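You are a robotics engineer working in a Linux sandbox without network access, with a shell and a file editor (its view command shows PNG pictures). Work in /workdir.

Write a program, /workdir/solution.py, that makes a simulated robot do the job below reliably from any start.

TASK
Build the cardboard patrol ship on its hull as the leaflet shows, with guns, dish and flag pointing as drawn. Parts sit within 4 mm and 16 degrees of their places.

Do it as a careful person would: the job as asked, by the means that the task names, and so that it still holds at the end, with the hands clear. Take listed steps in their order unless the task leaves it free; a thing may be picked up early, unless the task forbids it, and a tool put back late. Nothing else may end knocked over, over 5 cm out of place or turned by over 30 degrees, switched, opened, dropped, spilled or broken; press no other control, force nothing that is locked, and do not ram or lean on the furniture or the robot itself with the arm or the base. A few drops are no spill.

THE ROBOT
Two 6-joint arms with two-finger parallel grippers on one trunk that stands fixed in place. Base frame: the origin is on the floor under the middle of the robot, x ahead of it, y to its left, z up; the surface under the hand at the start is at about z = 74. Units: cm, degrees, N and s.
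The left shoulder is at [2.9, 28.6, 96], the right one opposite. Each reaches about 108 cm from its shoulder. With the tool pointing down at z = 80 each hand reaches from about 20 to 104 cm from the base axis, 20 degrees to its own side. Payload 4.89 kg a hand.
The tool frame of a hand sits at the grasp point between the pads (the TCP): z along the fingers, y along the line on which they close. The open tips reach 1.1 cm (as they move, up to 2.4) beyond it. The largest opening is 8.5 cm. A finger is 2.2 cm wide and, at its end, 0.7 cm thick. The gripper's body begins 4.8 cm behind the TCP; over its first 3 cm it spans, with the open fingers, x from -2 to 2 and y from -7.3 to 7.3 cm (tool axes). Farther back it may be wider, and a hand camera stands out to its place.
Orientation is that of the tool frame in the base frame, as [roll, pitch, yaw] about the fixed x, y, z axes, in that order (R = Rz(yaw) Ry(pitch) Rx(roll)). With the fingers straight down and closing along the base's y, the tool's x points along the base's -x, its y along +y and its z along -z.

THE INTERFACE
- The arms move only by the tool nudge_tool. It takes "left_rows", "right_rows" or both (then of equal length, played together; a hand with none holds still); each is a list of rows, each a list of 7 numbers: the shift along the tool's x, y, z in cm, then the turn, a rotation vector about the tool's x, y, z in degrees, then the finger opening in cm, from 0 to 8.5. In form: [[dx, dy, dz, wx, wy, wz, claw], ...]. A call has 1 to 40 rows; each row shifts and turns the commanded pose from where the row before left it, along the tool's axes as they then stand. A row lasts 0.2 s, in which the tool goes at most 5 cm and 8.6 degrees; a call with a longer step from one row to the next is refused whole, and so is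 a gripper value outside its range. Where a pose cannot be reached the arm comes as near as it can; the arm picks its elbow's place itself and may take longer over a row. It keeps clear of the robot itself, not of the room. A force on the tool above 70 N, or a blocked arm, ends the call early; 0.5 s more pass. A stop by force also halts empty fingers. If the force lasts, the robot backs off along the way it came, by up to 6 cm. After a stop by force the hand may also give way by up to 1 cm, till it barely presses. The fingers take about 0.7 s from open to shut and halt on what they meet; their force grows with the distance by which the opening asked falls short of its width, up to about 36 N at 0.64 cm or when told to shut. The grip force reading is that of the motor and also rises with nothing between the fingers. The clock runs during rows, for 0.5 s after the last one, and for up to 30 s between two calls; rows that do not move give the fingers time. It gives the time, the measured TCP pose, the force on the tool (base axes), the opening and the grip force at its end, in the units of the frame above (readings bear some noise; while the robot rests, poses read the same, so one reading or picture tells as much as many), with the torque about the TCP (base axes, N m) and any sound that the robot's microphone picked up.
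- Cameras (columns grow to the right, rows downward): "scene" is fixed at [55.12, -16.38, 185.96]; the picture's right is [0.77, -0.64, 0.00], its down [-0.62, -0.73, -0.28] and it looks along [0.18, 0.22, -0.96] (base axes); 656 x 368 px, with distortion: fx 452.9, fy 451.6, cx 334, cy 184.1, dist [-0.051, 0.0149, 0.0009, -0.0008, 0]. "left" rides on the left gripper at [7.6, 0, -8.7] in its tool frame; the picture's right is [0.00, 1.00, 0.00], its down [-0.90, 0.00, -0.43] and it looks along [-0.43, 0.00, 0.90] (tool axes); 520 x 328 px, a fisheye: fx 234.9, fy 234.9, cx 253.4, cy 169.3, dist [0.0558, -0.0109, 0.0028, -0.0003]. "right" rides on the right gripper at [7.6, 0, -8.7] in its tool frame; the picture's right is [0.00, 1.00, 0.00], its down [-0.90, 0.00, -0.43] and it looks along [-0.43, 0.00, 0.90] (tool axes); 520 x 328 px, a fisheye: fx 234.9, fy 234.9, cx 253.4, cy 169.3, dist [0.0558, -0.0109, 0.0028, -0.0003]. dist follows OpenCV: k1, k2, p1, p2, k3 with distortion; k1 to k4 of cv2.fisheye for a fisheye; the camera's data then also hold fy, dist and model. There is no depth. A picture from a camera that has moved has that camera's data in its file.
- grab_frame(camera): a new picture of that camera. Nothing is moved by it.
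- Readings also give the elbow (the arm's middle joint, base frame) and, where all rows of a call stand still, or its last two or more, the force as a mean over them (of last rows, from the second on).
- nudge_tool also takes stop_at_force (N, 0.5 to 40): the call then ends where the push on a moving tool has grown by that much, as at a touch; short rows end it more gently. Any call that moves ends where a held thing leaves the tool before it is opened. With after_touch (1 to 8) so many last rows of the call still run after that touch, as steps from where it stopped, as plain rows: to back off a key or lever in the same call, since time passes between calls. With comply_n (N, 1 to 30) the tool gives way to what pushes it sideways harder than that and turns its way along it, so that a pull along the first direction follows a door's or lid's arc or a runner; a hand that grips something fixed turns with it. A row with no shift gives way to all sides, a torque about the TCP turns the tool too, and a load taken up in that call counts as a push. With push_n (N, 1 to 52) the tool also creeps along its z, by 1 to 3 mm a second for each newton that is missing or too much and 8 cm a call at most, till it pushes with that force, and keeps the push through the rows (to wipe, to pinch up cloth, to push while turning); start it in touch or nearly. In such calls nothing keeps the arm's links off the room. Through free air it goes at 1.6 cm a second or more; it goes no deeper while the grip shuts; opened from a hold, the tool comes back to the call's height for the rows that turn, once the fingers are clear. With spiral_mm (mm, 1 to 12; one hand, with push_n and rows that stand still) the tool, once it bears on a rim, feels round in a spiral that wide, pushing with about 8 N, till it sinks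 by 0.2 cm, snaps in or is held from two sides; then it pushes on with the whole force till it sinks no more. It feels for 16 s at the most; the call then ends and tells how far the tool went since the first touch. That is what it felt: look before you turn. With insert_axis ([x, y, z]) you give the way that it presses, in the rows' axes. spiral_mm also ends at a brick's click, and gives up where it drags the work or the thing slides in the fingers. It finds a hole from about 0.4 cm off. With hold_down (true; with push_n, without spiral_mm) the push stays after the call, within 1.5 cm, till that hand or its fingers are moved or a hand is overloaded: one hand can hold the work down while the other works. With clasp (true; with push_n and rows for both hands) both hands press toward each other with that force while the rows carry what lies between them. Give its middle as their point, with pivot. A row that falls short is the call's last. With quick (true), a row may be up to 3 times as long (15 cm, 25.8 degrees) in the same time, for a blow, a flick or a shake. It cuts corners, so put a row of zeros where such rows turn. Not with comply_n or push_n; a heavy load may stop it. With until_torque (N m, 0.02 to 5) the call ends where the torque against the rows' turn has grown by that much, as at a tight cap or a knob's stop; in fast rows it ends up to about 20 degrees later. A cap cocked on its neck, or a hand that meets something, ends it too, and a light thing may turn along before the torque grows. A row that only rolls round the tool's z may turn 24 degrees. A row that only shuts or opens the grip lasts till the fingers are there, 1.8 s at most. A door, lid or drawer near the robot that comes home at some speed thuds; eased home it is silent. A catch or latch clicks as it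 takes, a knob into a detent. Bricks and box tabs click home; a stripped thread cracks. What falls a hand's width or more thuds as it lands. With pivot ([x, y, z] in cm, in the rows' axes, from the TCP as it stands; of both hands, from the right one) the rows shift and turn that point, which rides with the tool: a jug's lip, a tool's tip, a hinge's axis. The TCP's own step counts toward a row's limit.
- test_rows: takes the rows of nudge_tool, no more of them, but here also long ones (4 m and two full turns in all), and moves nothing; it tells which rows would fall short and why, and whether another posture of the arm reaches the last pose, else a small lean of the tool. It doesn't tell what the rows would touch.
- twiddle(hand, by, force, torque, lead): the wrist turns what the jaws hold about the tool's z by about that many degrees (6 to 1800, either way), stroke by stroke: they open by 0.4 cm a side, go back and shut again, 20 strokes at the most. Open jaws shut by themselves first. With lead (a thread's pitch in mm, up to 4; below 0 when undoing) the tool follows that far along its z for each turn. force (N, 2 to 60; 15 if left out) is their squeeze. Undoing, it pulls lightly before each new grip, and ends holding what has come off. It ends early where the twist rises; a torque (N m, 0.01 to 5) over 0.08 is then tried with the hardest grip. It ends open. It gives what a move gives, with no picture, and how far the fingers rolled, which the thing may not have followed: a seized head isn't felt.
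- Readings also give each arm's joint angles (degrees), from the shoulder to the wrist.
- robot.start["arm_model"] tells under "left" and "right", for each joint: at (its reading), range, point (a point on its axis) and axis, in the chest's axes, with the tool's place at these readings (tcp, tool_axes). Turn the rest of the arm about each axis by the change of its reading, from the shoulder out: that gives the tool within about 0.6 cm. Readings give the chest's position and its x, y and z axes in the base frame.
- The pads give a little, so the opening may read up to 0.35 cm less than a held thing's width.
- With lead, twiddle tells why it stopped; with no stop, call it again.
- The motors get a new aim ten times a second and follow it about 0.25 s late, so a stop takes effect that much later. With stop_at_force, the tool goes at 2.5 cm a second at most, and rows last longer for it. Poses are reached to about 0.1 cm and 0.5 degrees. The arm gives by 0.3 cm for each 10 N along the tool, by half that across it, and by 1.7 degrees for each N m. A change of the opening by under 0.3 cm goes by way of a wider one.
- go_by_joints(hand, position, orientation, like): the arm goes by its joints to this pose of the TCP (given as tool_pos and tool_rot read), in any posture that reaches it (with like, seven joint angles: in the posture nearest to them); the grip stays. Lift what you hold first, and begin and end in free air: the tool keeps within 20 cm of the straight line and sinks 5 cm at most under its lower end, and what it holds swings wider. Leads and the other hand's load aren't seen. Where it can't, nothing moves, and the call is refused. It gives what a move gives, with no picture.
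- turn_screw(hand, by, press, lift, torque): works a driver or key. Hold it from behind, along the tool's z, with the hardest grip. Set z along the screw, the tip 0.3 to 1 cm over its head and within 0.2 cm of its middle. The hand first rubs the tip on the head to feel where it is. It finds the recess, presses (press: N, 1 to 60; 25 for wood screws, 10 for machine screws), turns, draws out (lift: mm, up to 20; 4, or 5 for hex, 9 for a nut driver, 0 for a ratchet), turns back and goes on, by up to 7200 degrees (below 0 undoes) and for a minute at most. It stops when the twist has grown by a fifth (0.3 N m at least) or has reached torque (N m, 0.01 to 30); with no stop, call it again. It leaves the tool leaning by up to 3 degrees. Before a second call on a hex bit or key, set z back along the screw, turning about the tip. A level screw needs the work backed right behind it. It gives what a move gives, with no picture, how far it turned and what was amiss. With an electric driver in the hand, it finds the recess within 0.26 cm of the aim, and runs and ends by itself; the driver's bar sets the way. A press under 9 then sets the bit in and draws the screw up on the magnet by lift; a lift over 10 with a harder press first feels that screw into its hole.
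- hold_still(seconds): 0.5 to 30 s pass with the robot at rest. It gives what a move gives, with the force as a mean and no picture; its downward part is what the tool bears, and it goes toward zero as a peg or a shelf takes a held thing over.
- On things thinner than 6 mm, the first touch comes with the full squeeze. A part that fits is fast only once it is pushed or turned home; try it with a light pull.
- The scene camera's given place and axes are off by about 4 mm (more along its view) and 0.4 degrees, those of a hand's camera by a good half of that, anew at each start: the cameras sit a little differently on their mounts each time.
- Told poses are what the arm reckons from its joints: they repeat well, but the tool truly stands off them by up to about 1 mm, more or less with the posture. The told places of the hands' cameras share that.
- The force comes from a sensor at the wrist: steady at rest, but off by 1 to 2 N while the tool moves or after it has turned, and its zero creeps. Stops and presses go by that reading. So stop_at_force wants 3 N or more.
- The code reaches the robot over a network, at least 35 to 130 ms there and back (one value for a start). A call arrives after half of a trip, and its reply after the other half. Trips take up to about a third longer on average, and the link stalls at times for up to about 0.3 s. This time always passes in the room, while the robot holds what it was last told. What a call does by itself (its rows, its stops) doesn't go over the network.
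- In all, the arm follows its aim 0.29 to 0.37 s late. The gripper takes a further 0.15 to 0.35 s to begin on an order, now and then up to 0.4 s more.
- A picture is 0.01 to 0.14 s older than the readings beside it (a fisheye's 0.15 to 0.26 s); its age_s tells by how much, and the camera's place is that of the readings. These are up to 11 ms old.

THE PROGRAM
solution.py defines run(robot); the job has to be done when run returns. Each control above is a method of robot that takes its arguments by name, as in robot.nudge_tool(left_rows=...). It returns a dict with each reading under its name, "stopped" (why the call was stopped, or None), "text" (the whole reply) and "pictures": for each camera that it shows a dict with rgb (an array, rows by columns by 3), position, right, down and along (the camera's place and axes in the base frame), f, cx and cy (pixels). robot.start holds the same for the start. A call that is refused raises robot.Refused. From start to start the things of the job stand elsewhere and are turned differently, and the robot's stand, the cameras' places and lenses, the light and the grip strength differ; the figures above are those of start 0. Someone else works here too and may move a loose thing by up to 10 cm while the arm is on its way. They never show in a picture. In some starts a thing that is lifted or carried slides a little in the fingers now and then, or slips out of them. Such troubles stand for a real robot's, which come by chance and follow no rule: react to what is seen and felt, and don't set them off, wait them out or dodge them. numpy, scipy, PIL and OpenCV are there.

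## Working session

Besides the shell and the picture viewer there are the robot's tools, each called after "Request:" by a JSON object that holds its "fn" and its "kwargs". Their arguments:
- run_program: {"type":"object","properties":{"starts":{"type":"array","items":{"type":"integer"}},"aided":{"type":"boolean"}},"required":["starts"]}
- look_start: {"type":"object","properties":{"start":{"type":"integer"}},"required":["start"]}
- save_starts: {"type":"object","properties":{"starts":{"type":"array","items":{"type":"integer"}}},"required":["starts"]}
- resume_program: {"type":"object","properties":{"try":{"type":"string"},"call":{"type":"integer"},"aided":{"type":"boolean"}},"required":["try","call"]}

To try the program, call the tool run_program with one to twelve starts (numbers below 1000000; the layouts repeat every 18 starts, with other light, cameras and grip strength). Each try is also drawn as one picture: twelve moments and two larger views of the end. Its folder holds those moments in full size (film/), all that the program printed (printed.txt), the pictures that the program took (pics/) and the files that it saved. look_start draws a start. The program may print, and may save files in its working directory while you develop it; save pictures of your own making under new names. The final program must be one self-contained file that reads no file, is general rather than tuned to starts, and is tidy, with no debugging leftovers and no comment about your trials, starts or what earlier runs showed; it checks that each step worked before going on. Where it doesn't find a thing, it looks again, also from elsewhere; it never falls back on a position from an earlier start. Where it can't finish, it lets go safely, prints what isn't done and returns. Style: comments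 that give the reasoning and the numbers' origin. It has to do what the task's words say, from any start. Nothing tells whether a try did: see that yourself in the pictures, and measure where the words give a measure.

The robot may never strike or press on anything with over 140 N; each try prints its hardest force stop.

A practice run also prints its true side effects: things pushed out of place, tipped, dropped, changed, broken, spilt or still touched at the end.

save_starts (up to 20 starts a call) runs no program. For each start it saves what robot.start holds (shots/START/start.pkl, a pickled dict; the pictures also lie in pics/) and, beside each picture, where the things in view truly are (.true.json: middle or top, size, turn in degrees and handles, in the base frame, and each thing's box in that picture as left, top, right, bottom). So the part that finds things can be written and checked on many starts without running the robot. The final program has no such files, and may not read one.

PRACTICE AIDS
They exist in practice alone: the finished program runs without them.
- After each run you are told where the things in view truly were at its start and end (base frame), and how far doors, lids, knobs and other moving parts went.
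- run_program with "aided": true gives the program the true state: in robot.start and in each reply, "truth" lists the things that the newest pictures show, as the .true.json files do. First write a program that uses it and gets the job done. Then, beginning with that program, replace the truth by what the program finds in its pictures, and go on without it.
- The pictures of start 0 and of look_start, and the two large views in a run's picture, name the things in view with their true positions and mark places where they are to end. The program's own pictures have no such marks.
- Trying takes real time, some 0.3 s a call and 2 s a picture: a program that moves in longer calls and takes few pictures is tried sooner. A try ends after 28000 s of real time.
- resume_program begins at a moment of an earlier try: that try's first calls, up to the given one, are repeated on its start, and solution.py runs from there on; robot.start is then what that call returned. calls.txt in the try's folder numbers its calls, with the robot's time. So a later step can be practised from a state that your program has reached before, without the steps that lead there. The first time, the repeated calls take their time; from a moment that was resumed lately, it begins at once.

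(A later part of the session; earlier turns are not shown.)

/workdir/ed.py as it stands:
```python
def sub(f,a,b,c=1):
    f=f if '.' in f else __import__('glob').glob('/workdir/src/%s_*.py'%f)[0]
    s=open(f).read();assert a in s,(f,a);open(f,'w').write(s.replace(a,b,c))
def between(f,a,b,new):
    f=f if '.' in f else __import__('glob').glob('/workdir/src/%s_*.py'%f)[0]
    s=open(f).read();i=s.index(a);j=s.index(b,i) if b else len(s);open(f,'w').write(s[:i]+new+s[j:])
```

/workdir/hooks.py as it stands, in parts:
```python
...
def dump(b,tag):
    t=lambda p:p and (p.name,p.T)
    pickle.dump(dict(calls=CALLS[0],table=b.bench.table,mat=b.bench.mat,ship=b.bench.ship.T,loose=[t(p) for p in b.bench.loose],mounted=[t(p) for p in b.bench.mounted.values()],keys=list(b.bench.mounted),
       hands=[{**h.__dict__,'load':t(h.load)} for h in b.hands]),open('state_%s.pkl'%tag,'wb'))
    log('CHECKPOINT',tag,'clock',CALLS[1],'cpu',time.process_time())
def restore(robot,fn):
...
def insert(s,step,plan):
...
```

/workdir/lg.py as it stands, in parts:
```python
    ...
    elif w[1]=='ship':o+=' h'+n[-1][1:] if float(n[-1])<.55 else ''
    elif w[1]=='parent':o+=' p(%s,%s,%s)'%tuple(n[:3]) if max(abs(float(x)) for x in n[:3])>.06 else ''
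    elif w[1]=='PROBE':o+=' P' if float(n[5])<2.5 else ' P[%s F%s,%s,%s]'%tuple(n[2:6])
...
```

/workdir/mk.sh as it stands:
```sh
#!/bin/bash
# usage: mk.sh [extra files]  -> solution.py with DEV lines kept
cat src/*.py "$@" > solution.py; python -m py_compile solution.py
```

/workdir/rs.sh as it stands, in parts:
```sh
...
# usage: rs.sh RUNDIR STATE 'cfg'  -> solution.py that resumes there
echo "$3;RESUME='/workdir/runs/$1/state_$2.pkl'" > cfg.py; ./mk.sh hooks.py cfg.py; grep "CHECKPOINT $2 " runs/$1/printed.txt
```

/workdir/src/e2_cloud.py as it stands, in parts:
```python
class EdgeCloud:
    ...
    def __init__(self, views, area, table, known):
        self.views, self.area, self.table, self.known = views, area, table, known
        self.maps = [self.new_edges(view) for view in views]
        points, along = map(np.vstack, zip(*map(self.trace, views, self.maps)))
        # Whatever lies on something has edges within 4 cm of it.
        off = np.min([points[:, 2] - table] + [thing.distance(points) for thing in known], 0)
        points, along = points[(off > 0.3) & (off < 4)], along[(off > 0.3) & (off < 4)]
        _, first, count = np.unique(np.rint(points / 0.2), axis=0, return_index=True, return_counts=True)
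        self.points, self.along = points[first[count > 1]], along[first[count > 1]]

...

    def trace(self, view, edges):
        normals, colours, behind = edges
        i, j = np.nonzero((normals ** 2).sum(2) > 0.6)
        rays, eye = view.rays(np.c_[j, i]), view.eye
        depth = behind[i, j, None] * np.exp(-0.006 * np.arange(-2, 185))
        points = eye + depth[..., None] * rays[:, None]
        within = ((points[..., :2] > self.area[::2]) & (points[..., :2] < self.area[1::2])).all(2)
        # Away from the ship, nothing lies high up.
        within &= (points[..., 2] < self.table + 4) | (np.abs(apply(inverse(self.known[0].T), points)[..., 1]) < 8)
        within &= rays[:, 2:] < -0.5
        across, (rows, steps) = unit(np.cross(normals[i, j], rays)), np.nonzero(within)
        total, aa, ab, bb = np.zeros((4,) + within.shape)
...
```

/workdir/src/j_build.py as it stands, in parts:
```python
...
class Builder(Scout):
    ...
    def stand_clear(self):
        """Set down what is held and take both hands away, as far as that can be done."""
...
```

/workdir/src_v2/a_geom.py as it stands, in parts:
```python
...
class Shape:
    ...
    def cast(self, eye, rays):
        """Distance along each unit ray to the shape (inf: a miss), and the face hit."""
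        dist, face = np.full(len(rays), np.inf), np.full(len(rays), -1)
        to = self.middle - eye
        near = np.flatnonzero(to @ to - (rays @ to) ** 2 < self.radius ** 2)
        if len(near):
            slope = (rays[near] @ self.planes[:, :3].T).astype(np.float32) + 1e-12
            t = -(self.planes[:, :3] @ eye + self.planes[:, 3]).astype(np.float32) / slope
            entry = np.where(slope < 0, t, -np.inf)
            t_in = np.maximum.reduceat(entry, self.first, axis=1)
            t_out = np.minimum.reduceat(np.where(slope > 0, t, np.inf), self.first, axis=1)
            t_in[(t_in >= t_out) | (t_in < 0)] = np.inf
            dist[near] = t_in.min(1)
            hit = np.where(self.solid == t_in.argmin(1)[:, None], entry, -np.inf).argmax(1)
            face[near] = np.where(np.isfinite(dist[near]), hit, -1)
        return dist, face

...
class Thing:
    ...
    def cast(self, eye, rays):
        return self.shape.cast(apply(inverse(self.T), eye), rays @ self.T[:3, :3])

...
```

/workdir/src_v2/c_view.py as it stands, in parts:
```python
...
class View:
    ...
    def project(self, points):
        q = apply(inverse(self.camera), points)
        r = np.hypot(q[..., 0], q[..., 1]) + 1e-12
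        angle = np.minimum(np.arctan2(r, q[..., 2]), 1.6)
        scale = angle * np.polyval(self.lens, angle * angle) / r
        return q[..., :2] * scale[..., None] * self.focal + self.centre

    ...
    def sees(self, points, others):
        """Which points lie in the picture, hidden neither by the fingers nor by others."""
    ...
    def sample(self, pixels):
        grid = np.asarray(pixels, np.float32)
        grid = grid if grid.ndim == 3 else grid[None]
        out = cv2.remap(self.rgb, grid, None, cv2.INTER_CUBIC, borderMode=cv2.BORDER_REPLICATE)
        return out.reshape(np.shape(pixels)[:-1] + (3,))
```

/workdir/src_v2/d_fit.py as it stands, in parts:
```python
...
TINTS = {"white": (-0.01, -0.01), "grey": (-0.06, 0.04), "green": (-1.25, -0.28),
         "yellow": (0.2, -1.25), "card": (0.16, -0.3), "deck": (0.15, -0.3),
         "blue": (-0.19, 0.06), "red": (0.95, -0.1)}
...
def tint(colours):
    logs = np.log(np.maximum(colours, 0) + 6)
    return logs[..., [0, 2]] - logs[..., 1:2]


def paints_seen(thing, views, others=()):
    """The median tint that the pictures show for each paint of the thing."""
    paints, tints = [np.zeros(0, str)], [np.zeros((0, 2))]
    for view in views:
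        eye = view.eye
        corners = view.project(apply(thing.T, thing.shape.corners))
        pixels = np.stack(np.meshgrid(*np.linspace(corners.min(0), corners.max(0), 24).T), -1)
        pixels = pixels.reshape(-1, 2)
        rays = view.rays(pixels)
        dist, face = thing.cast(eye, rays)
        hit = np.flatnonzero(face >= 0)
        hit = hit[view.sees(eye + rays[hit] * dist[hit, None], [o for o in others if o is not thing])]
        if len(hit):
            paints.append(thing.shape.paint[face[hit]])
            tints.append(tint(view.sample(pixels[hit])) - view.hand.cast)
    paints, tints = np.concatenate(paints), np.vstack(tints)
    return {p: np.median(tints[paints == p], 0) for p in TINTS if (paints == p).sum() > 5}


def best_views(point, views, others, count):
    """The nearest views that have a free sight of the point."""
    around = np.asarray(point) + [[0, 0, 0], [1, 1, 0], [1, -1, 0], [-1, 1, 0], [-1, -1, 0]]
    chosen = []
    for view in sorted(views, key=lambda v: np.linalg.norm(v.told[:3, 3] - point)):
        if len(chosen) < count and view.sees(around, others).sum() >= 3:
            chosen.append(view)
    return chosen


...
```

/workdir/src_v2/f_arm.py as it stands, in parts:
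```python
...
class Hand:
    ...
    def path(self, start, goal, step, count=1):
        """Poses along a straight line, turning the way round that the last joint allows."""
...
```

```bash
cd /workdir; python lg.py 15; ls runs/015_start13; tail -c 600 runs/015_start13/printed.txt; tail -3 runs/015_start13/calls.txt; free -m
```

```text
== /workdir/runs/015_start10
101 deckhouse l lean 0.36 w 5.80 s.83 s.85 s.83 L.83 L.86 P[0.17 F-0.11,2.43,3.13] P[0.12 F0.69,2.19,2.62] P ok0.11/.84
156 tube bundle l lean 0.17 w 5.00 s.90 s.58 s.75 L1[0.61 0.73 0. 0. 0.07 0.01 0.72 -0.05 0.01 0.12 3.49] L.87 P ok0.08/.74
173 helideck r lean 0.22 w 5.80 s.90 s.78 s.80 | it has slipped out of the fingers | SEEK helideck 0.82 [ 84.8 -13.6 74.6] 0; 0.82 [ 84.8 -13.6 74.6] 0; 0.82 [ 84.8 -13.6 74.6] 0; | EXAM helideck [ 84.8 -13.61 74.62] [0. 0. 1.] like 0.78 flat 0.78 odd 0.00 ev 979.74 651.0 [-0. -0. -1.]
242 bridge l lean 0.04 w 4.60 s.80 s.70 s.69 L.46 L.50 P ok0.04/.79
363 mast tower l lean 0.13 w 2.34 s.75 s.77 s.83 L.68 L.70 p(-0.01,-0.02,-0.07) P ok0.10/.66
380 mast platform l lean 0.31 w 3.00 s.77 s.77 s.75 L1[0.27 0.72 0. 0.02 0.31 0.16 0.80 -0.03 0.02 0.38 1.85] L.69 P ok0.13/.66
397 radar dish l lean 0.16 w 1.40 s.70 s.73 s.73 | it has slipped out of the fingers | SEEK radar dish 0.69 [82.1 -2.4 74.7] 90; 0.69 [82.1 -2.4 74.7] 90; 0.49 [82.2 -1.8 74.7] 89; | EXAM radar dish [82.1 -2.39 74.75] [ 1. 0.01 -0. ] like 0.71 flat 0.71 odd 0.00 ev 292.64 117.0 [ 1. -0. -0.]
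430 radar dish RELAY r w 1.40 90>89 s.76 s.78 s.77 laid0.06 | EXAM radar dish [85.01 0.3 74.77] [1. 0. 0.] like 0.74 flat 0.74 odd 0.00 ev 435.74 152.0 [ 1. -0. -0.]
454 radar dish RELAY r lean 40.00 w 1.40 89>0 s.70 s.73 laid0.09 | EXAM radar dish [85.02 0.55 75.65] [0. 0. 1.] like 0.70 flat 0.71 odd 0.00 ev 370.10 46.0 [ 0. 0. -1.]
479 radar dish r w 1.40 s.59 s.66 s.71 L1[0.65 0.78 -0. 0.01 -0.06 0.00 0.82 -0.07 0.01 0.02 0.36] L.65 p(-0.09,-0.06,0.03) P ok0.08/.65
515 red flag r lean 0.18 w 1.30 s.38 | it is not where it was | SEEK red flag 0.60 [ 92.3 -12.6 76.2] 0; 0.59 [ 92.3 -12.6 76.2] 0; 0.24 [101.3 2.6 77. ] 79; | EXAM red flag [ 92.27 -12.63 76.24] [0. 0.01 1. ] like 0.64 flat 0.64 odd 0.00 ev 381.68 -0.0 [-0. 0. -1.]
542 red flag r w 1.30 s.69 s.71 s.72 | it has slipped out of the fingers | SEEK red flag 0.62 [ 90.8 -13.1 76.2] 0; 0.62 [ 90.8 -13.1 76.2] 0; 0.25 [101.5 2.6 76.8] 83; | EXAM red flag [ 90.84 -13.13 76.22] [-0.01 0. 1. ] like 0.64 flat 0.64 odd 0.00 ev 371.79 -0.0 [ 0. -0. -1.]
574 red flag r w 1.30 s.56 s.62 s.60 L.69 L.71 p(-0.10,-0.05,0.03) P ok0.11/.64
insp 73 70 71 70 61 69 76 69 69 70 70 66 72 76 71 63 66 68 59 65 | parts are mounted.
  end 591 CHECKPOINT 20 clock 1404.30 cpu 335.01
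== /workdir/runs/015_start11
100 deckhouse l lean 0.11 w 5.80 s.83 s.01 | it is not where it was | SEEK deckhouse 0.79 [56.7 21.7 75.9] 0; 0.79 [56.7 21.7 75.9] 0; 0.79 [56.7 21.7 75.9] 0; | EXAM deckhouse [56.71 21.68 75.89] [-0. -0. 1.] like 0.75 flat 0.75 odd 0.00 ev 1127.71 529.0 [0. 0. 1.]
128 deckhouse l w 5.80 s.80 s.80 s.80 L.84 L.87 P[0.15 F-1.27,-0.56,2.65] P ok0.13/.84
164 tube bundle r lean 10.07 w 5.00 s.86 s.72 s.77 | it has slipped out of the fingers | SEEK tube bundle 0.68 [81.6 2.5 74.7] 0; 0.68 [81.5 2.4 74.7] 2; 0.68 [81.6 2.5 74.7] 179; | EXAM tube bundle [81.55 2.54 74.7 ] [0.02 0.01 1. ] like 0.61 flat 0.61 odd 0.00 ev 142.26 142.0 [-0. 0. -1.]
198 tube bundle RELAY l w 1.40 0>0 s.86 s.71 s.61 laid0.11 | EXAM tube bundle [59.65 13.46 74.72] [ 0. -0. 1.] like 0.64 flat 0.64 odd 0.00 ev 252.08 250.0 [ 0. 0. -1.]
308 small gun r lean 0.20 w 1.40 s.70 s.70 s.72 L.69 L1[0.39 0.58 -0. -0.04 0.01 0.01 0.47 -0.01 0.14 0.03 0.11] P ok0.08/.80
326 small gun r lean 0.15 w 1.40 s.64 s.64 s.68 L.68 L.49 P[0.11 F0.22,-1.27,3.18] P ok0.14/.73
396 main gun l lean 0.32 w 2.50 s.72 s.68 s.63 L.64 L.62 p(0.01,0.02,0.07) P ok0.07/.67
414 mast tower l lean 10.00 w 2.34 s.68 s.67 s.73 L.78 L1[0.38 0.65 -0. 0.03 0.34 0.08 0.71 0.04 0.03 0.3 2.19] P ok0.08/.70
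431 mast platform l lean 0.08 w 5.00 s.68 s.70 s.67 | it has slipped out of the fingers | SEEK mast platform 0.67 [82.7 2.6 75. ] 0; 0.67 [82.7 2.6 75. ] 0; 0.67 [82.7 2.6 75. ] 0; | EXAM mast platform [82.73 2.6 75.03] [ 0. -0.02 1. ] like 0.67 flat 0.67 odd 0.00 ev 409.05 313.0 [-0. 0. 1.]
480 radar dish l lean 0.13 w 2.62 s.71 s.73 s.65 L.55 L.60 p(-0.02,-0.09,-0.00) P ok0.03/.68
497 mast r lean 0.24 w 1.40 s.72 s.70 s.70 L.68 L.64 p(0.01,-0.08,0.07) P ok0.19/.76
515 red flag r lean 0.09 w 1.30 s.74 s.63 s.73 L.75 L.74 p(-0.11,-0.00,0.01) P ok0.11/.63
insp 73 72 69 65 48 66 75 69 69 70 69 63 75 80 68 60 64 66 60 62 | parts are mounted.
  end 532 CHECKPOINT 20 clock 1130.20 cpu 240.18
== /workdir/runs/015_start13
188 hangar r lean 0.23 w 5.80 s.08 | it is not where it was | SEEK hangar 0.70 [79.7 -9.2 75.8] 0; 0.70 [79.7 -9.2 75.8] 0; 0.55 [79.7 -9.2 75.8] 5; | EXAM hangar [79.66 -9.16 75.81] [-0. -0. 1.] like 0.72 flat 0.72 odd 0.00 ev 892.51 353.0 [0. 0. 1.]
231 bridge r lean 0.07 w 4.60 s.76 s.65 s.56 L.69 L.68 P ok0.18/.77
316 radome r lean 0.04 w 1.80 s.73 s.66 s.60 L.44 L.69 p(-0.01,0.00,-0.12) P ok0.10/.87
351 mast tower l lean 0.07 w 2.34 s.70 s.64 s.67 L.70 L.69 p(-0.04,-0.01,-0.07) P ok0.05/.68
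386 radar dish r lean 0.10 w 1.40 s.73 s.67 s.72 L.60 L.64 p(-0.00,0.02,-0.09) P ok0.11/.60
420 red flag r lean 0.13 w 1.30 s.32 | it is not where it was
  end 420 CHECKPOINT 19 clock 817.50 cpu 132.36
== /workdir/runs/015_start5
65 anchor locker r lean 0.25 w 1.80 s.81 s.61 s.54 L.85 L.76 P ok0.02/.49
239 small gun r lean 0.22 w 1.40 s.67 s.65 s.59 L.55 L.49 P ok0.04/.58
257 small gun r lean 0.16 w 1.40 s.75 s.56 s.52 L.57 L.44 P ok0.02/.70
292 radome r lean 0.11 w 1.80 s.87 s.80 L.59 L.69 p(0.02,-0.01,-0.07) P ok0.13/.85
362 radar dish r lean 0.11 w 1.40 s.69 s.68 s.56 L1[0.48 0.61 -0. 0. -0.06 0.01 0.56 -0.31 -0.03 0.32 1.71] L.56 P ok0.09/.58
398 red flag r lean 0.05 w 1.30 s.49 | it is not where it was | SEEK red flag 0.56 [ 67. -26.1 76.2] 0; 0.55 [ 67. -26.1 76.2] 0; 0.18 [ 66.7 -25.8 76.2] 0; | EXAM red flag [ 67.04 -26.08 76.19] [ 0. -0. 1.] like 0.62 flat 0.61 odd 0.00 ev 346.40 -0.0 [ 0. 0. -1.]
425 red flag r w 1.30 s.48 s.48 s.26 L.60 L.59 p(-0.09,0.04,-0.01) P ok0.07/.59
insp 69 71 65 65 51 64 74 67 65 68 69 61 72 76 71 60 65 63 58 59 | parts are mounted.
  end 443 CHECKPOINT 20 clock 862.40 cpu 119.69
calls.txt
film
film.png
pics
printed.txt
solution.py
state_0.pkl
state_1.pkl
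state_10.pkl
state_11.pkl
state_12.pkl
state_13.pkl
state_14.pkl
state_15.pkl
state_16.pkl
state_17.pkl
state_18.pkl
state_19.pkl
state_2.pkl
state_3.pkl
state_4.pkl
state_5.pkl
state_6.pkl
state_7.pkl
state_8.pkl
state_9.pkl
views.pkl
42 -3.25 -0.32] M [43. 23. 10.] w 8.51 
 426    mv r 13 [ 81.61 -28.03  86.99] e [ 0.03  0.   -0.01] 0.15 F [ 1.93 -2.67 -0.26] M [36. 17.  7.] w 8.51 
 428    mv r 11 [ 78.   -26.21  87.04] e [0.   0.04 0.04] 0.20 F [ 1.65 -2.15 -0.35] M [27. 14.  5.] w 8.51 
 430    mv r 13 [ 77.75 -22.29  87.02] e [-0.01 -0.04  0.02] 0.15 F [ 0.63 -1.12 -0.42] M [16.  8.  3.] w 8.51 
 432    mv r 11 [ 81.16 -20.05  86.99] e [ 0.06 -0.   -0.02] 0.23 F [-0.45 -0.13 -0.27] M [ 2. -6.  0.] w 8.51 
 434    mv r 15 [ 84.69 -21.88  94.46] e [ 0.01 -0.04 -0.04] 0.15 F [-0.9   0.68 -0.2 ] M [-13. -10.  -2.] w 8.51 
433 843.2 s grab_frame
434 847.0 s nudge_tool
435 847.1 s grab_frame
               total        used        free      shared  buff/cache   available
Mem:            3987         354        3607          13         247        3632
Swap:              0           0           0
```

View /workdir/tmp/a.png

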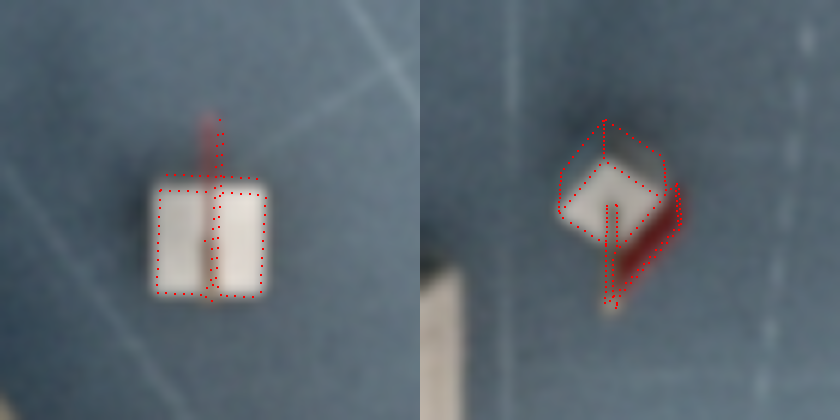

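```bash
cd /workdir && cat > tmp/e1.py <<'EOF'
import sys;sys.path.insert(0,'/workdir')
from ed import *
between('d',"def paints_seen","def best_views",'''def paints_seen(thing, views, others=()):
    """The median tint that the pictures show for each paint of the thing."""
    paints, tints = [np.zeros(0, str)], [np.zeros((0, 2))]
    others = [other for other in others if other is not thing]
    for view in views:
        eye, corners = view.eye, view.project(thing.corners)
        pixels = np.stack(np.meshgrid(*np.linspace(corners.min(0), corners.max(0), 24).T), -1)
        pixels = pixels.reshape(-1, 2)
        rays = view.rays(pixels)
        dist, face = thing.cast(eye, rays)
        hit = np.flatnonzero(face >= 0)
        # Within a pixel of its border, a paint is blurred with what lies beside it.
        for aside in ((1, 0), (-1, 0), (0, 1), (0, -1)):
            beside = thing.cast(eye, view.rays(pixels[hit] + aside))[1]
            hit = hit[(beside >= 0) & (thing.shape.paint[beside] == thing.shape.paint[face[hit]])]
        hit = hit[view.sees(eye + rays[hit] * dist[hit, None], others)]
        if len(hit):
            paints.append(thing.shape.paint[face[hit]])
            tints.append(tint(view.sample(pixels[hit])) - view.hand.cast)
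    paints, tints = np.concatenate(paints), np.vstack(tints)
    return {p: np.median(tints[paints == p], 0) for p in TINTS if (paints == p).sum() > 5}


''')
sub('e2','''        points, along = map(np.vstack, zip(*map(self.trace, views, self.maps)))
''','''        traced = [(np.zeros((0, 3)), np.zeros((0, 3)))]
        for view, edges in zip(views, self.maps):
            clear = np.argwhere((edges[0] ** 2).sum(2) > 0.6)
            # A thousand pixels at a time keep the arrays small.
            traced += [self.trace(view, edges, *clear[k:k + 1000].T) for k in range(0, len(clear), 1000)]
        points, along = map(np.vstack, zip(*traced))
''')
sub('e2','''    def trace(self, view, edges):
        normals, colours, behind = edges
        i, j = np.nonzero((normals ** 2).sum(2) > 0.6)
''','''    def trace(self, view, edges, i, j):
        """Places and directions for the edge pixels in rows i and columns j of a view."""
        normals, colours, behind = edges
''')
sub('hooks.py',"'cpu',time.process_time())","'cpu',time.process_time(),'MB',__import__('resource').getrusage(0).ru_maxrss//1024)")
EOF
python tmp/e1.py; python t3.py; grep -B3 -A1 "slipped" runs/015*/printed.txt | grep -v "TROUBLE\|see" | cut -c 10-220
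```

```text
load 102 MB 0 ['VmPeak:\t  408444 kB\n']
rev 102 MB 0 ['VmPeak:\t  408444 kB\n']
tab 120 MB 2 ['VmPeak:\t  550740 kB\n']
0.5578578885609388
cloud 2196 MB 12 ['VmPeak:\t 2621536 kB\n']
1537
search 2196 MB 16 ['VmPeak:\t 2621536 kB\n']
{'white': array([-0.  , -0.01])} {'white': array([-0.01, -0.01]), 'red': array([ 1.07, -0.02])}
start10/printed.txt- 181    mv r 3 [ 84.76 -13.62  76.14] e [ 0.01  0.   -0.01] 0.14 F [ 0.07  0.23 -0.17] M [0. 0. 0.] w 5.80 
start10/printed.txt- 181   shut [0.00 -0.01 -0.00|0.0 0.0 0.1] dw 0.00
start10/printed.txt- 182    mv r 13 [ 80.38 -10.75  88.14] e [ 7.59 -4.75  0.  ] 25.35 F [ 0.9  0.4 -0.5] M [-6. 10. -1.] w 4.87 stopped in row 9 (right hand): the held thing left the tool; the commanded pose is
start10/printed.txt:helideck: it has slipped out of the fingers
start10/printed.txt- 183    mv r 20 [ 88.63 -15.06  87.08] e [ 0.1  -0.11  0.08] 0.43 F [ 3.8   2.31 -0.03] M [-26.  46.  -7.] w 8.49 

start10/printed.txt- 404    mv l 3 [83.13 -4.35 76.9 ] e [ 0.02  0.03 -0.  ] 0.16 F [0.75 0.03 0.15] M [ 0.  9. -1.] w 1.40 
start10/printed.txt- 404   shut [0.00 -0.02 0.00|-0.1 0.0 0.0] dw 0.00
start10/printed.txt- 405    mv l 35 [80.98 -3.13 98.51] e [  8.56 -15.53  -0.39] 168.50 F [ 0.  -0.4 -0.2] M [ 5. -1. -1.] w 0.47 stopped in row 10 (left hand): the held thing left the tool; the commanded pose i
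start10/printed.txt:radar dish: it has slipped out of the fingers
start10/printed.txt- 406    mv l 24 [ 42.1   60.05 109.85] e [ 0.1   0.05 -0.15] 0.20 F [4.09 2.18 1.95] M [-18.  68.  -9.] w 0.47 

start10/printed.txt- 549    mv r 3 [ 92.21 -12.08  76.75] e [0.01 0.02 0.01] 0.14 F [-0.55 -0.24 -0.04] M [  5. -10.   0.] w 1.33 
start10/printed.txt- 549   shut [-0.00 0.05 0.00|0.0 -0.0 4.1] dw 0.03
start10/printed.txt- 550    mv r 17 [ 88.49 -13.46  96.37] e [15.81 -9.66 -5.57] 16.19 F [ 0.7  0.2 -2.5] M [-4.  1. -1.] w 0.43 stopped in row 9 (right hand): the held thing left the tool; the commanded pose is
start10/printed.txt:red flag: it has slipped out of the fingers
start10/printed.txt- 551    mv r 17 [ 92.47 -10.41  87.14] e [0.05 0.09 0.14] 0.34 F [-2.51 -1.67 -0.21] M [ 25. -37.   6.] w 8.49 

start11/printed.txt- 172    mv r 3 [87.63 -1.5  77.01] e [-0.05 -0.04  0.01] 0.12 F [0.04 0.05 0.22] M [-6.  0. -1.] w 4.99 
start11/printed.txt- 172   shut [0.00 0.08 -0.00|-0.2 -0.0 -0.0] dw -0.01
start11/printed.txt- 173    mv r 13 [84.15 -0.75 89.66] e [10.68 -2.4  -0.4 ] 4.80 F [ 0.6 -0.1 -2.7] M [4. 5. 0.] w 4.12 stopped in row 9 (right hand): the held thing left the tool; the commanded pose is now th
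start11/printed.txt:tube bundle: it has slipped out of the fingers
start11/printed.txt- 174    mv r 15 [88.8  -3.39 87.43] e [-0.02  0.21  0.43] 0.32 F [2.25 1.1  0.  ] M [-16.  27.   4.] w 8.49 

start11/printed.txt- 438   shut [0.04 0.00 0.00|0.0 -0.1 0.1] dw -0.01
start11/printed.txt- 439    extra {'heard': 'thud'}
start11/printed.txt- 439    mv l 24 [81.83 -0.01 97.33] e [ 0.64  1.54 -0.05] 19.96 F [-0.9 -5.7 -1. ] M [ 92. -11.   1.] w 4.09 stopped in row 21 (left hand): the held thing left the tool; the commanded pose is
start11/printed.txt:mast platform: it has slipped out of the fingers
start11/printed.txt- 440    mv l 27 [86.6   4.8  87.03] e [-0.04  0.    0.03] 0.36 F [ -2.98 -12.94   0.28] M [206. -45.  15.] w 8.53 
```

```bash
cd /workdir && cat > tmp/e1.py <<'EOF'
import sys;sys.path.insert(0,'/workdir')
from ed import *
sub('a','''        near = np.flatnonzero(to @ to - (rays @ to) ** 2 < self.radius ** 2)
        if len(near):
''','''        within = np.flatnonzero(to @ to - (rays @ to) ** 2 < self.radius ** 2)
        batch = 200000 // len(self.planes)      # keeps the arrays near a megabyte
        for near in (within[k:k + batch] for k in range(0, len(within), batch)):
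''')
EOF
python tmp/e1.py; python t3.py | grep MB; awk '$1>=428 && $1<=466 && $2=="mv"' runs/015_start11/printed.txt | cut -c 1-130
```

```text
load 101 MB 0 ['VmPeak:\t  408184 kB\n']
rev 101 MB 0 ['VmPeak:\t  408184 kB\n']
tab 120 MB 2 ['VmPeak:\t  550768 kB\n']
cloud 325 MB 10 ['VmPeak:\t  704980 kB\n']
search 325 MB 14 ['VmPeak:\t  704980 kB\n']
 428    mv l 5 [73.39 -0.85 88.58] e [-0.07 -0.01  0.04] 0.21 F [-0.3 -0.4 -0.6] M [ 6. -4.  0.] w 2.17 
 429    mv l 3 [73.39 -0.85 88.57] e [-0.07 -0.01  0.03] 0.21 F [-0.44 -0.47 -0.36] M [ 4. -2.  0.] w 3.35 
 430    mv l 10 [73.41 -0.84 96.25] e [-0.05  0.   -0.  ] 0.21 F [-0.67 -0.69 -0.53] M [15. -3. -3.] w 3.35 
 432    mv l 12 [82.65 -0.18 83.89] e [-0.06  0.    0.04] 0.26 F [-0.46  0.85 -0.5 ] M [-16.  -8.  -2.] w 6.67 
 434    mv l 11 [84.72  7.17 79.36] e [-0.01 -0.05 -0.  ] 0.30 F [-0.39  0.94 -0.52] M [-20.  -4.   1.] w 6.67 
 436    mv l 8 [84.71  7.2  76.37] e [-0.03 -0.01 -0.04] 0.32 F [-0.21 -0.36 -0.15] M [ 7. -4. -1.] w 6.67 
 438    mv l 3 [84.71  7.2  76.37] e [-0.02 -0.01 -0.03] 0.26 F [-0.37 -0.67  0.18] M [12. -5.  0.] w 4.99 
 439    mv l 24 [81.83 -0.01 97.33] e [ 0.64  1.54 -0.05] 19.96 F [-0.9 -5.7 -1. ] M [ 92. -11.   1.] w 4.09 stopped in row 21 (le
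 440    mv l 27 [86.6   4.8  87.03] e [-0.04  0.    0.03] 0.36 F [ -2.98 -12.94   0.28] M [206. -45.  15.] w 8.53 
 442    mv l 13 [83.65  3.3  90.05] e [-0.03 -0.03  0.05] 0.17 F [ -2.68 -10.38   0.15] M [164. -39.   7.] w 8.53 
 444    mv l 16 [80.86  6.12 88.54] e [ 0.01 -0.04  0.04] 0.24 F [-1.26 -6.43  0.15] M [ 99. -14.   7.] w 8.53 
 446    mv l 14 [81.85 10.02 93.07] e [-0.03 -0.    0.07] 0.38 F [-0.37 -3.68 -0.74] M [60. -7. -1.] w 8.53 
 448    mv l 15 [85.66 11.05 87.04] e [-0.08 -0.02  0.04] 0.30 F [ 0.09 -0.42 -0.46] M [ 5. -3. -3.] w 8.53 
 450    mv l 13 [88.6   8.21 86.97] e [ 0.03 -0.03 -0.03] 0.22 F [ 0.64  1.06 -0.08] M [-17.  13.  -4.] w 8.53 
 452    mv l 8 [84.67  3.03 81.48] e [-0.03  0.01 -0.05] 0.11 F [ 0.57  0.84 -0.43] M [-18.   8.  -3.] w 8.53 
 454    mv l 16 [83.41  4.52 92.03] e [0.04 0.01 0.  ] 0.21 F [ 0.54 -0.56 -0.19] M [13.  6. -3.] w 8.53 
 456    mv l 13 [81.4   4.13 93.53] e [-0.01  0.03  0.  ] 0.42 F [-0.46 -3.81 -0.2 ] M [67. -3.  0.] w 8.53 
 458    mv l 14 [80.82  2.22 90.56] e [0.03 0.02 0.03] 0.26 F [-1.54 -6.62 -0.01] M [109. -21.   6.] w 8.53 
 460    mv l 13 [82.07  0.75 93.57] e [-0.05  0.04  0.04] 0.19 F [ -2.77 -10.32   0.12] M [162. -36.   7.] w 8.53 
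 462    mv l 14 [84.08  1.07 89.03] e [ 0.   -0.05  0.  ] 0.11 F [ -2.97 -12.19   0.1 ] M [198. -39.   9.] w 8.53 
 464    mv l 39 [83.02  2.81 86.18] e [-0.02 -0.03 -0.07] 0.16 F [ 0.47 -0.17 -0.24] M [ 1. -1. -4.] w 4.65 
 466    mv l 8 [83.01  2.82 79.77] e [-0.03 -0.01  0.01] 0.28 F [ 0.75  0.17 -0.38] M [-5. 13. -3.] w 4.65 
```

```bash
cd /workdir
sed -i "s/\[sL\]\\\\.\[5-9\]\\\\d)+ P ok0\\\\.(0\\\\d|1\[0-5\])/[sL]\\\\.([5-9]\\\\d|4[4-9]))+ P ok0\\\\.(0\\\\d|1[0-8])/; s/>.06 else/>.12 else/" lg.py; grep plain= lg.py; ./mk.sh hooks.py
```

```text
  plain=re.fullmatch(r'\d+ [a-z ]+ (lean \S+ )?w \S+( [sL]\.([5-9]\d|4[4-9]))+ P ok0\.(0\d|1[0-8])/\.[5-9]\d',o)
```

Request:
{"fn": "run_program", "kwargs": {"starts": [18,25,26,27,24,35,22,19]}}

```text
start 18: the program ran to its end; ended at 1322 s after 601 calls; force stops 0; side effects: none; picture: runs/016_start18/film.png
truly, at the start (base frame, cm): model hull middle [73.7, 0.0, 77.6], turned -89.0 degrees; deckhouse middle [85.7, 23.0, 75.8], turned -90.0 degrees; bridge middle [96.3, 30.0, 75.9], turned 7.0 degrees; mast tower middle [61.0, -1.2, 77.1], turned -6.0 degrees; mast platform middle [53.8, 6.8, 75.0], turned 6.0 degrees; mast middle [94.5, 11.1, 76.1], turned -115.0 degrees; radar dish middle [82.7, -20.2, 75.6], turned 60.0 degrees; red flag middle [97.3, -34.5, 76.2], turned -56.0 degrees; radome middle [60.4, -19.9, 75.1], turned -141.0 degrees; gun platform middle [51.5, 15.3, 75.6], turned 167.0 degrees; main gun middle [65.3, 28.8, 74.9], turned -22.0 degrees; anchor locker middle [70.0, -24.9, 74.7], turned 49.0 degrees; tube cradle middle [93.9, 21.2, 74.7], turned 134.0 degrees; tube bundle middle [99.5, -30.1, 74.7], turned 97.0 degrees; tube bundle middle [86.7, 12.6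, 74.7], turned 30.0 degrees; hangar middle [85.1, 3.7, 75.8], turned -61.0 degrees
truly, at the end (base frame, cm): model hull middle [73.7, 0.0, 77.6], turned -89.0 degrees; deckhouse middle [73.6, 3.1, 81.8], turned -89.0 degrees; bridge middle [73.7, 1.1, 84.3], turned -89.0 degrees; mast tower middle [73.7, -0.6, 88.1], turned 1.0 degrees; mast platform middle [73.7, 0.3, 90.0], turned -89.0 degrees; mast middle [73.8, -0.6, 92.1], turned -179.0 degrees; radar dish middle [73.7, 1.9, 91.5], turned -88.0 degrees; red flag middle [73.8, -1.0, 95.4], turned -89.0 degrees; radome middle [73.7, 2.6, 86.1], turned -99.0 degrees; gun platform middle [73.4, 12.0, 81.6], turned -89.0 degrees; main gun middle [73.3, 14.2, 83.1], turned -89.0 degrees; anchor locker middle [73.2, 16.6, 80.7], turned 91.0 degrees; tube cradle middle [73.8, -6.1, 80.7], turned 91.0 degrees; tube bundle middle [73.8, -7.5, 81.7], turned 91.0 degrees; tube bundle middle [73.8, -4.6, 81.7], turned 91.0 degrees; hangar middle [74.0, -12.1, 81.8], turned -88.0 degrees

start 25: the program ran to its end; ended at 1207 s after 587 calls; force stops 0; side effects: none; picture: runs/016_start25/film.png
truly, at the start (base frame, cm): model hull middle [72.9, -2.9, 77.6], turned -90.0 degrees; deckhouse middle [87.1, 13.6, 75.8], turned 167.0 degrees; bridge middle [56.7, 9.5, 75.9], turned 66.0 degrees; mast tower middle [81.8, 31.0, 77.1], turned 90.0 degrees; mast platform middle [83.4, -9.2, 75.0], turned -99.0 degrees; mast middle [63.8, -28.2, 76.1], turned 17.0 degrees; radar dish middle [61.3, -4.7, 75.6], turned -43.0 degrees; red flag middle [101.3, -34.3, 76.2], turned 151.0 degrees; radome middle [71.9, -31.6, 75.1], turned 89.0 degrees; gun platform middle [74.1, 25.8, 75.6],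 turned -53.0 degrees; main gun middle [58.6, 1.2, 74.9], turned -165.0 degrees; anchor locker middle [75.8, -35.8, 74.7], turned 56.0 degrees; tube cradle middle [85.5, 2.0, 74.7], turned 124.0 degrees; tube bundle middle [89.0, 29.4, 74.7], turned -112.0 degrees; tube bundle middle [82.4, -20.9, 74.7], turned 17.0 degrees; hangar middle [92.1, -7.7, 75.8], turned -92.0 degrees
truly, at the end (base frame, cm): model hull middle [73.0, -2.9, 77.6], turned -90.0 degrees; deckhouse middle [73.0, 0.2, 81.8], turned -90.0 degrees; bridge middle [73.0, -1.8, 84.3], turned -90.0 degrees; mast tower middle [73.0, -3.5, 88.1], turned 90.0 degrees; mast platform middle [73.0, -2.6, 90.0], turned -90.0 degrees; mast middle [73.0, -3.4, 92.1], turned 0.0 degrees; radar dish middle [73.0, -0.9, 91.5], turned -90.0 degrees; red flag middle [73.0, -3.8, 95.5], turned -90.0 degrees; radome middle [73.0, -0.3, 86.1], turned 135.0 degrees; gun platform middle [73.0, 9.1, 81.6], turned -90.0 degrees; main gun middle [73.0, 11.3, 83.1], turned -91.0 degrees; anchor locker middle [72.9, 13.7, 80.7], turned 90.0 degrees; tube cradle middle [73.0, -8.9, 80.7], turned 90.0 degrees; tube bundle middle [73.0, -10.4, 81.7], turned -90.0 degrees; tube bundle middle [73.0, -7.4, 81.7], turned 90.0 degrees; hangar middle [73.0, -15.0, 81.8], turned -90.0 degrees

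start 26: the program ran to its end; ended at 2346 s after 903 calls; force stops 0; side effects: none; picture: runs/016_start26/film.png
truly, at the start (base frame, cm): model hull middle [73.4, 11.0, 77.6], turned -90.0 degrees; deckhouse middle [89.1, 43.4, 75.8], turned 58.0 degrees; bridge middle [88.7, 19.2, 75.9], turned -76.0 degrees; mast tower middle [93.7, 8.9, 77.1], turned 131.0 degrees; mast platform middle [87.8, 8.4, 75.0], turned 103.0 degrees; mast middle [96.1, -0.4, 76.1], turned -152.0 degrees; radar dish middle [82.3, -7.9, 75.6], turned 24.0 degrees; red flag middle [59.1, 18.6, 76.2], turned 33.0 degrees; radome middle [62.4, -8.3, 75.1], turned 154.0 degrees; gun platform middle [61.5, 31.9, 75.6], turned 150.0 degrees; main gun middle [72.5, 48.2, 74.9], turned -29.0 degrees; anchor locker middle [56.9, -10.2, 74.7], turned -27.0 degrees; tube cradle middle [84.3, 30.0, 74.7], turned 179.0 degrees; tube bundle middle [95.6, 18.6, 74.7], turned 26.0 degrees; tube bundle middle [77.7, 38.6, 74.7], turned -17.0 degrees; hangar middle [73.4, -15.6, 75.8], turned 24.0 degrees
truly, at the end (base frame, cm): model hull middle [73.4, 10.9, 77.6], turned -90.0 degrees; deckhouse middle [73.3, 14.1, 81.8], turned -90.0 degrees; bridge middle [91.0, 11.8, 76.9], turned -152.0 degrees; mast tower middle [93.7, 8.9, 77.1], turned 131.0 degrees; mast platform middle [89.3, 8.4, 75.0], turned 112.0 degrees; mast middle [96.1, -0.4, 76.1], turned -152.0 degrees; radar dish middle [82.3, -7.9, 75.6], turned 24.0 degrees; red flag middle [59.1, 18.6, 76.2], turned 33.0 degrees; radome middle [62.4, -8.3, 75.1], turned 154.0 degrees; gun platform middle [73.3, 22.9, 81.6], turned 90.0 degrees; main gun middle [73.4, 25.1, 83.1], turned -90.0 degrees;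 anchor locker middle [73.3, 27.5, 80.7], turned 0.0 degrees; tube cradle middle [73.4, 4.9, 80.7], turned 90.0 degrees; tube bundle middle [73.4, 6.3, 81.7], turned 91.0 degrees; tube bundle middle [73.4, 3.4, 81.7], turned -90.0 degrees; hangar middle [73.5, -1.1, 81.8], turned -90.0 degrees

start 27: the program ran to its end; ended at 940 s after 468 calls; force stops 0; side effects: none; picture: runs/016_start27/film.png
truly, at the start (base frame, cm): model hull middle [73.5, 3.0, 77.6], turned -90.0 degrees; deckhouse middle [86.3, 25.0, 75.8], turned -1.0 degrees; bridge middle [80.3, 38.1, 75.9], turned -160.0 degrees; mast tower middle [63.7, -5.7, 77.1], turned 28.0 degrees; mast platform middle [83.1, 3.3, 75.0], turned 102.0 degrees; mast middle [96.0, -29.3, 76.1], turned 43.0 degrees; radar dish middle [55.6, -14.7, 75.6], turned -61.0 degrees; red flag middle [62.5, -19.7, 76.2], turned 67.0 degrees; radome middle [93.6, -2.7, 75.1], turned -19.0 degrees; gun platform middle [64.1, 37.1, 75.6], turned -43.0 degrees; main gun middle [61.5, 10.6, 74.9], turned -28.0 degrees; anchor locker middle [76.5, -24.2, 74.7], turned -171.0 degrees; tube cradle middle [90.1, 16.2, 74.7], turned 21.0 degrees; tube bundle middle [95.4, 34.3, 74.7], turned -19.0 degrees; tube bundle middle [90.8, 38.1, 74.7], turned 168.0 degrees; hangar middle [92.7, 6.9, 75.8], turned 87.0 degrees
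truly, at the end (base frame, cm): model hull middle [73.5, 3.0, 77.6], turned -90.0 degrees; deckhouse middle [73.5, 6.1, 81.8], turned -90.0 degrees; bridge middle [73.6, 4.1, 84.3], turned -91.0 degrees; mast tower middle [73.6, 2.4, 88.1], turned 89.0 degrees; mast platform middle [73.6, 3.3, 90.0], turned -91.0 degrees; mast middle [73.6, 2.5, 92.1], turned 89.0 degrees; radar dish middle [73.6, 5.0, 91.5], turned -91.0 degrees; red flag middle [73.6, 2.2, 95.5], turned -90.0 degrees; radome middle [73.6, 5.6, 86.1], turned 17.0 degrees; gun platform middle [73.5, 15.0, 81.6], turned -90.0 degrees; main gun middle [73.5, 17.2, 83.1], turned -90.0 degrees; anchor locker middle [73.5, 19.6, 80.7], turned -180.0 degrees; tube cradle middle [73.5, -3.0, 80.7], turned 90.0 degrees; tube bundle middle [73.6, -1.5, 81.7], turned -90.0 degrees; tube bundle middle [73.5, -4.6, 81.7], turned 90.0 degrees; hangar middle [73.5, -9.0, 81.8], turned -90.0 degrees

start 24: the program ran to its end; ended at 879 s after 470 calls; force stops 0; side effects: none; picture: runs/016_start24/film.png
truly, at the start (base frame, cm): model hull middle [62.4, 17.4, 77.6], turned -89.0 degrees; deckhouse middle [74.0, 38.6, 75.8], turned -94.0 degrees; bridge middle [78.1, 22.6, 75.9], turned 117.0 degrees; mast tower middle [61.7, 44.1, 77.1], turned -119.0 degrees; mast platform middle [71.9, 4.7, 75.0], turned 74.0 degrees; mast middle [82.8, -5.1, 76.1], turned 9.0 degrees; radar dish middle [84.9, -10.9, 75.6], turned -116.0 degrees; red flag middle [72.6, -17.6, 76.2], turned -25.0 degrees; radome middle [52.7, 8.4, 75.1], turned 65.0 degrees; gun platform middle [52.6, 37.4, 75.6], turned -141.0 degrees; main gun middle [48.9, 44.9, 74.9], turned -150.0 degrees; anchor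 locker middle [79.3, 5.8, 74.7], turned -64.0 degrees; tube cradle middle [88.2, 43.8, 74.7], turned -31.0 degrees; tube bundle middle [82.6, 32.2, 74.7], turned 19.0 degrees; tube bundle middle [89.9, -17.2, 74.7], turned -83.0 degrees; hangar middle [78.5, 13.6, 75.8], turned -81.0 degrees
truly, at the end (base frame, cm): model hull middle [62.4, 17.4, 77.6], turned -89.0 degrees; deckhouse middle [62.3, 20.6, 81.8], turned -90.0 degrees; bridge middle [62.4, 18.6, 84.3], turned -89.0 degrees; mast tower middle [62.4, 16.9, 88.1], turned -180.0 degrees; mast platform middle [62.4, 17.7, 90.0], turned -90.0 degrees; mast middle [62.4, 16.8, 92.1], turned 1.0 degrees; radar dish middle [62.4, 19.3, 91.6], turned -90.0 degrees; red flag middle [62.4, 16.3, 95.4], turned -89.0 degrees; radome middle [62.4, 20.0, 86.1], turned 59.0 degrees; gun platform middle [62.2, 29.4, 81.6], turned -89.0 degrees; main gun middle [62.2, 31.6, 83.1], turned -89.0 degrees; anchor locker middle [62.2, 34.0, 80.7], turned -89.0 degrees; tube cradle middle [62.4, 11.4, 80.7], turned -89.0 degrees; tube bundle middle [62.4, 12.9, 81.7], turned 91.0 degrees; tube bundle middle [62.4, 9.9, 81.7], turned -89.0 degrees; hangar middle [62.5, 5.4, 81.8], turned -89.0 degrees

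start 35: the program ran to its end; ended at 1330 s after 637 calls; force stops 0; side effects: none; picture: runs/016_start35/film.png
truly, at the start (base frame, cm): model hull middle [66.5, -3.2, 77.6], turned 91.0 degrees; deckhouse middle [80.8, 25.4, 75.8], turned -91.0 degrees; bridge middle [89.0, -4.1, 75.9], turned -164.0 degrees; mast tower middle [78.7, 35.2, 77.1], turned 124.0 degrees; mast platform middle [79.0, -4.0, 75.0], turned -42.0 degrees; mast middle [88.9, 2.1, 76.1], turned 81.0 degrees; radar dish middle [79.6, -15.3, 75.6], turned -167.0 degrees; red flag middle [67.7, -28.0, 76.2], turned -73.0 degrees; radome middle [88.1, -14.3, 75.1], turned 106.0 degrees; gun platform middle [59.5, 24.1, 75.6], turned 73.0 degrees; main gun middle [66.2, 24.3, 74.9], turned 96.0 degrees; anchor locker middle [71.2, -34.3, 74.7], turned -150.0 degrees; tube cradle middle [81.5, 14.6, 74.7], turned -118.0 degrees; tube bundle middle [83.4, 2.0, 74.7], turned -82.0 degrees; tube bundle middle [75.7, 4.1, 74.7], turned -12.0 degrees; hangar middle [86.5, -25.3, 75.8], turned 4.0 degrees
truly, at the end (base frame, cm): model hull middle [66.5, -3.2, 77.6], turned 91.0 degrees; deckhouse middle [66.6, -6.4, 81.8], turned 91.0 degrees; bridge middle [66.5, -4.3, 84.3], turned 91.0 degrees; mast tower middle [66.5, -2.6, 88.1], turned 92.0 degrees; mast platform middle [66.6, -3.5, 90.0], turned 91.0 degrees; mast middle [66.5, -2.7, 92.1], turned 2.0 degrees; radar dish middle [66.6, -5.1, 91.5], turned 91.0 degrees; red flag middle [66.5, -2.2, 95.4], turned 92.0 degrees; radome middle [66.6, -5.8, 86.1], turned 155.0 degrees; gun platform middle [66.9, -15.2, 81.6], turned 91.0 degrees; main gun middle [66.9, -17.4, 83.1], turned 91.0 degrees; anchor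 locker middle [66.9, -19.8, 80.7], turned -179.0 degrees; tube cradle middle [66.4, 2.8, 80.7], turned -88.0 degrees; tube bundle middle [66.4, 4.3, 81.7], turned -88.0 degrees; tube bundle middle [66.5, 1.3, 81.7], turned -88.0 degrees; hangar middle [66.3, 8.8, 81.8], turned 91.0 degrees

start 22: the program ran to its end; ended at 988 s after 494 calls; force stops 0; side effects: none; picture: runs/016_start22/film.png
truly, at the start (base frame, cm): model hull middle [63.5, 8.0, 77.6], turned -90.0 degrees; deckhouse middle [76.0, 36.2, 75.8], turned -92.0 degrees; bridge middle [73.8, 24.7, 75.9], turned -68.0 degrees; mast tower middle [48.5, 10.1, 77.1], turned -101.0 degrees; mast platform middle [93.0, -19.4, 75.0], turned 118.0 degrees; mast middle [73.3, 14.0, 76.1], turned 26.0 degrees; radar dish middle [86.2, 6.4, 75.6], turned 178.0 degrees; red flag middle [75.9, -7.8, 76.2], turned -130.0 degrees; radome middle [76.1, -25.3, 75.1], turned -105.0 degrees; gun platform middle [45.2, 34.9, 75.6], turned 67.0 degrees; main gun middle [50.7, 17.5, 74.9], turned 76.0 degrees; anchor locker middle [57.9, -19.3, 74.7], turned 148.0 degrees; tube cradle middle [81.7, 22.0, 74.7], turned -93.0 degrees; tube bundle middle [83.0, 14.6, 74.7], turned -117.0 degrees; tube bundle middle [44.0, 19.6, 74.7], turned 133.0 degrees; hangar middle [75.6, -1.0, 75.8], turned 35.0 degrees
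truly, at the end (base frame, cm): model hull middle [63.5, 8.0, 77.6], turned -90.0 degrees; deckhouse middle [63.5, 11.1, 81.8], turned -90.0 degrees; bridge middle [63.4, 9.2, 84.3], turned -90.0 degrees; mast tower middle [63.4, 7.5, 88.1], turned -90.0 degrees; mast platform middle [63.5, 8.4, 90.0], turned -93.0 degrees; mast middle [63.4, 7.5, 92.1], turned 87.0 degrees; radar dish middle [63.6, 10.0, 91.6], turned -91.0 degrees; red flag middle [63.4, 7.0, 95.4], turned -92.0 degrees; radome middle [63.4, 10.7, 86.1], turned -90.0 degrees; gun platform middle [63.5, 20.0, 81.6], turned 90.0 degrees; main gun middle [63.5, 22.2, 83.1], turned -90.0 degrees; anchor locker middle [63.5, 24.6, 80.7], turned 180.0 degrees; tube cradle middle [63.5, 2.0, 80.7], turned -90.0 degrees; tube bundle middle [63.4, 3.5, 81.7], turned -90.0 degrees; tube bundle middle [63.5, 0.4, 81.7], turned 90.0 degrees; hangar middle [63.5, -4.0, 81.8], turned -90.0 degrees

start 19: the program ran to its end; ended at 919 s after 473 calls; force stops 0; side effects: none; picture: runs/016_start19/film.png
truly, at the start (base frame, cm): model hull middle [58.5, 8.0, 77.6], turned -90.0 degrees; deckhouse middle [70.1, 33.3, 75.8], turned -87.0 degrees; bridge middle [78.1, 14.4, 75.9], turned -62.0 degrees; mast tower middle [41.6, 17.7, 77.1], turned 135.0 degrees; mast platform middle [70.4, 3.3, 75.0], turned -42.0 degrees; mast middle [75.3, -11.9, 76.1], turned 85.0 degrees; radar dish middle [71.4, -15.9, 75.6], turned -30.0 degrees; red flag middle [80.2, -5.8, 76.2], turned 52.0 degrees; radome middle [49.6, -7.6, 75.1], turned -49.0 degrees; gun platform middle [76.2, 44.3, 75.6], turned -145.0 degrees; main gun middle [39.6, 32.3, 74.9], turned 121.0 degrees; anchor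 locker middle [63.1, -17.0, 74.7], turned -120.0 degrees; tube cradle middle [57.8, 40.1, 74.7], turned -10.0 degrees; tube bundle middle [68.7, 9.0, 74.7], turned -74.0 degrees; tube bundle middle [77.0, 35.7, 74.7], turned -163.0 degrees; hangar middle [79.3, 1.6, 75.8], turned -83.0 degrees
truly, at the end (base frame, cm): model hull middle [58.5, 8.0, 77.6], turned -90.0 degrees; deckhouse middle [58.5, 11.2, 81.8], turned -90.0 degrees; bridge middle [58.5, 9.1, 84.3], turned -90.0 degrees; mast tower middle [58.5, 7.4, 88.1], turned 89.0 degrees; mast platform middle [58.5, 8.4, 90.0], turned -91.0 degrees; mast middle [58.5, 7.5, 92.1], turned 89.0 degrees; radar dish middle [58.5, 10.0, 91.5], turned -92.0 degrees; red flag middle [58.5, 7.2, 95.5], turned -91.0 degrees; radome middle [58.5, 10.6, 86.1], turned -22.0 degrees; gun platform middle [58.5, 20.0, 81.6], turned -90.0 degrees; main gun middle [58.5, 22.2, 83.1], turned -90.0 degrees; anchor locker middle [58.5, 24.6, 80.7], turned -90.0 degrees; tube cradle middle [58.5, 2.0, 80.7], turned -90.0 degrees; tube bundle middle [58.5, 3.5, 81.7], turned -91.0 degrees; tube bundle middle [58.6, 0.4, 81.7], turned 90.0 degrees; hangar middle [58.5, -4.0, 81.8], turned -90.0 degrees
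```

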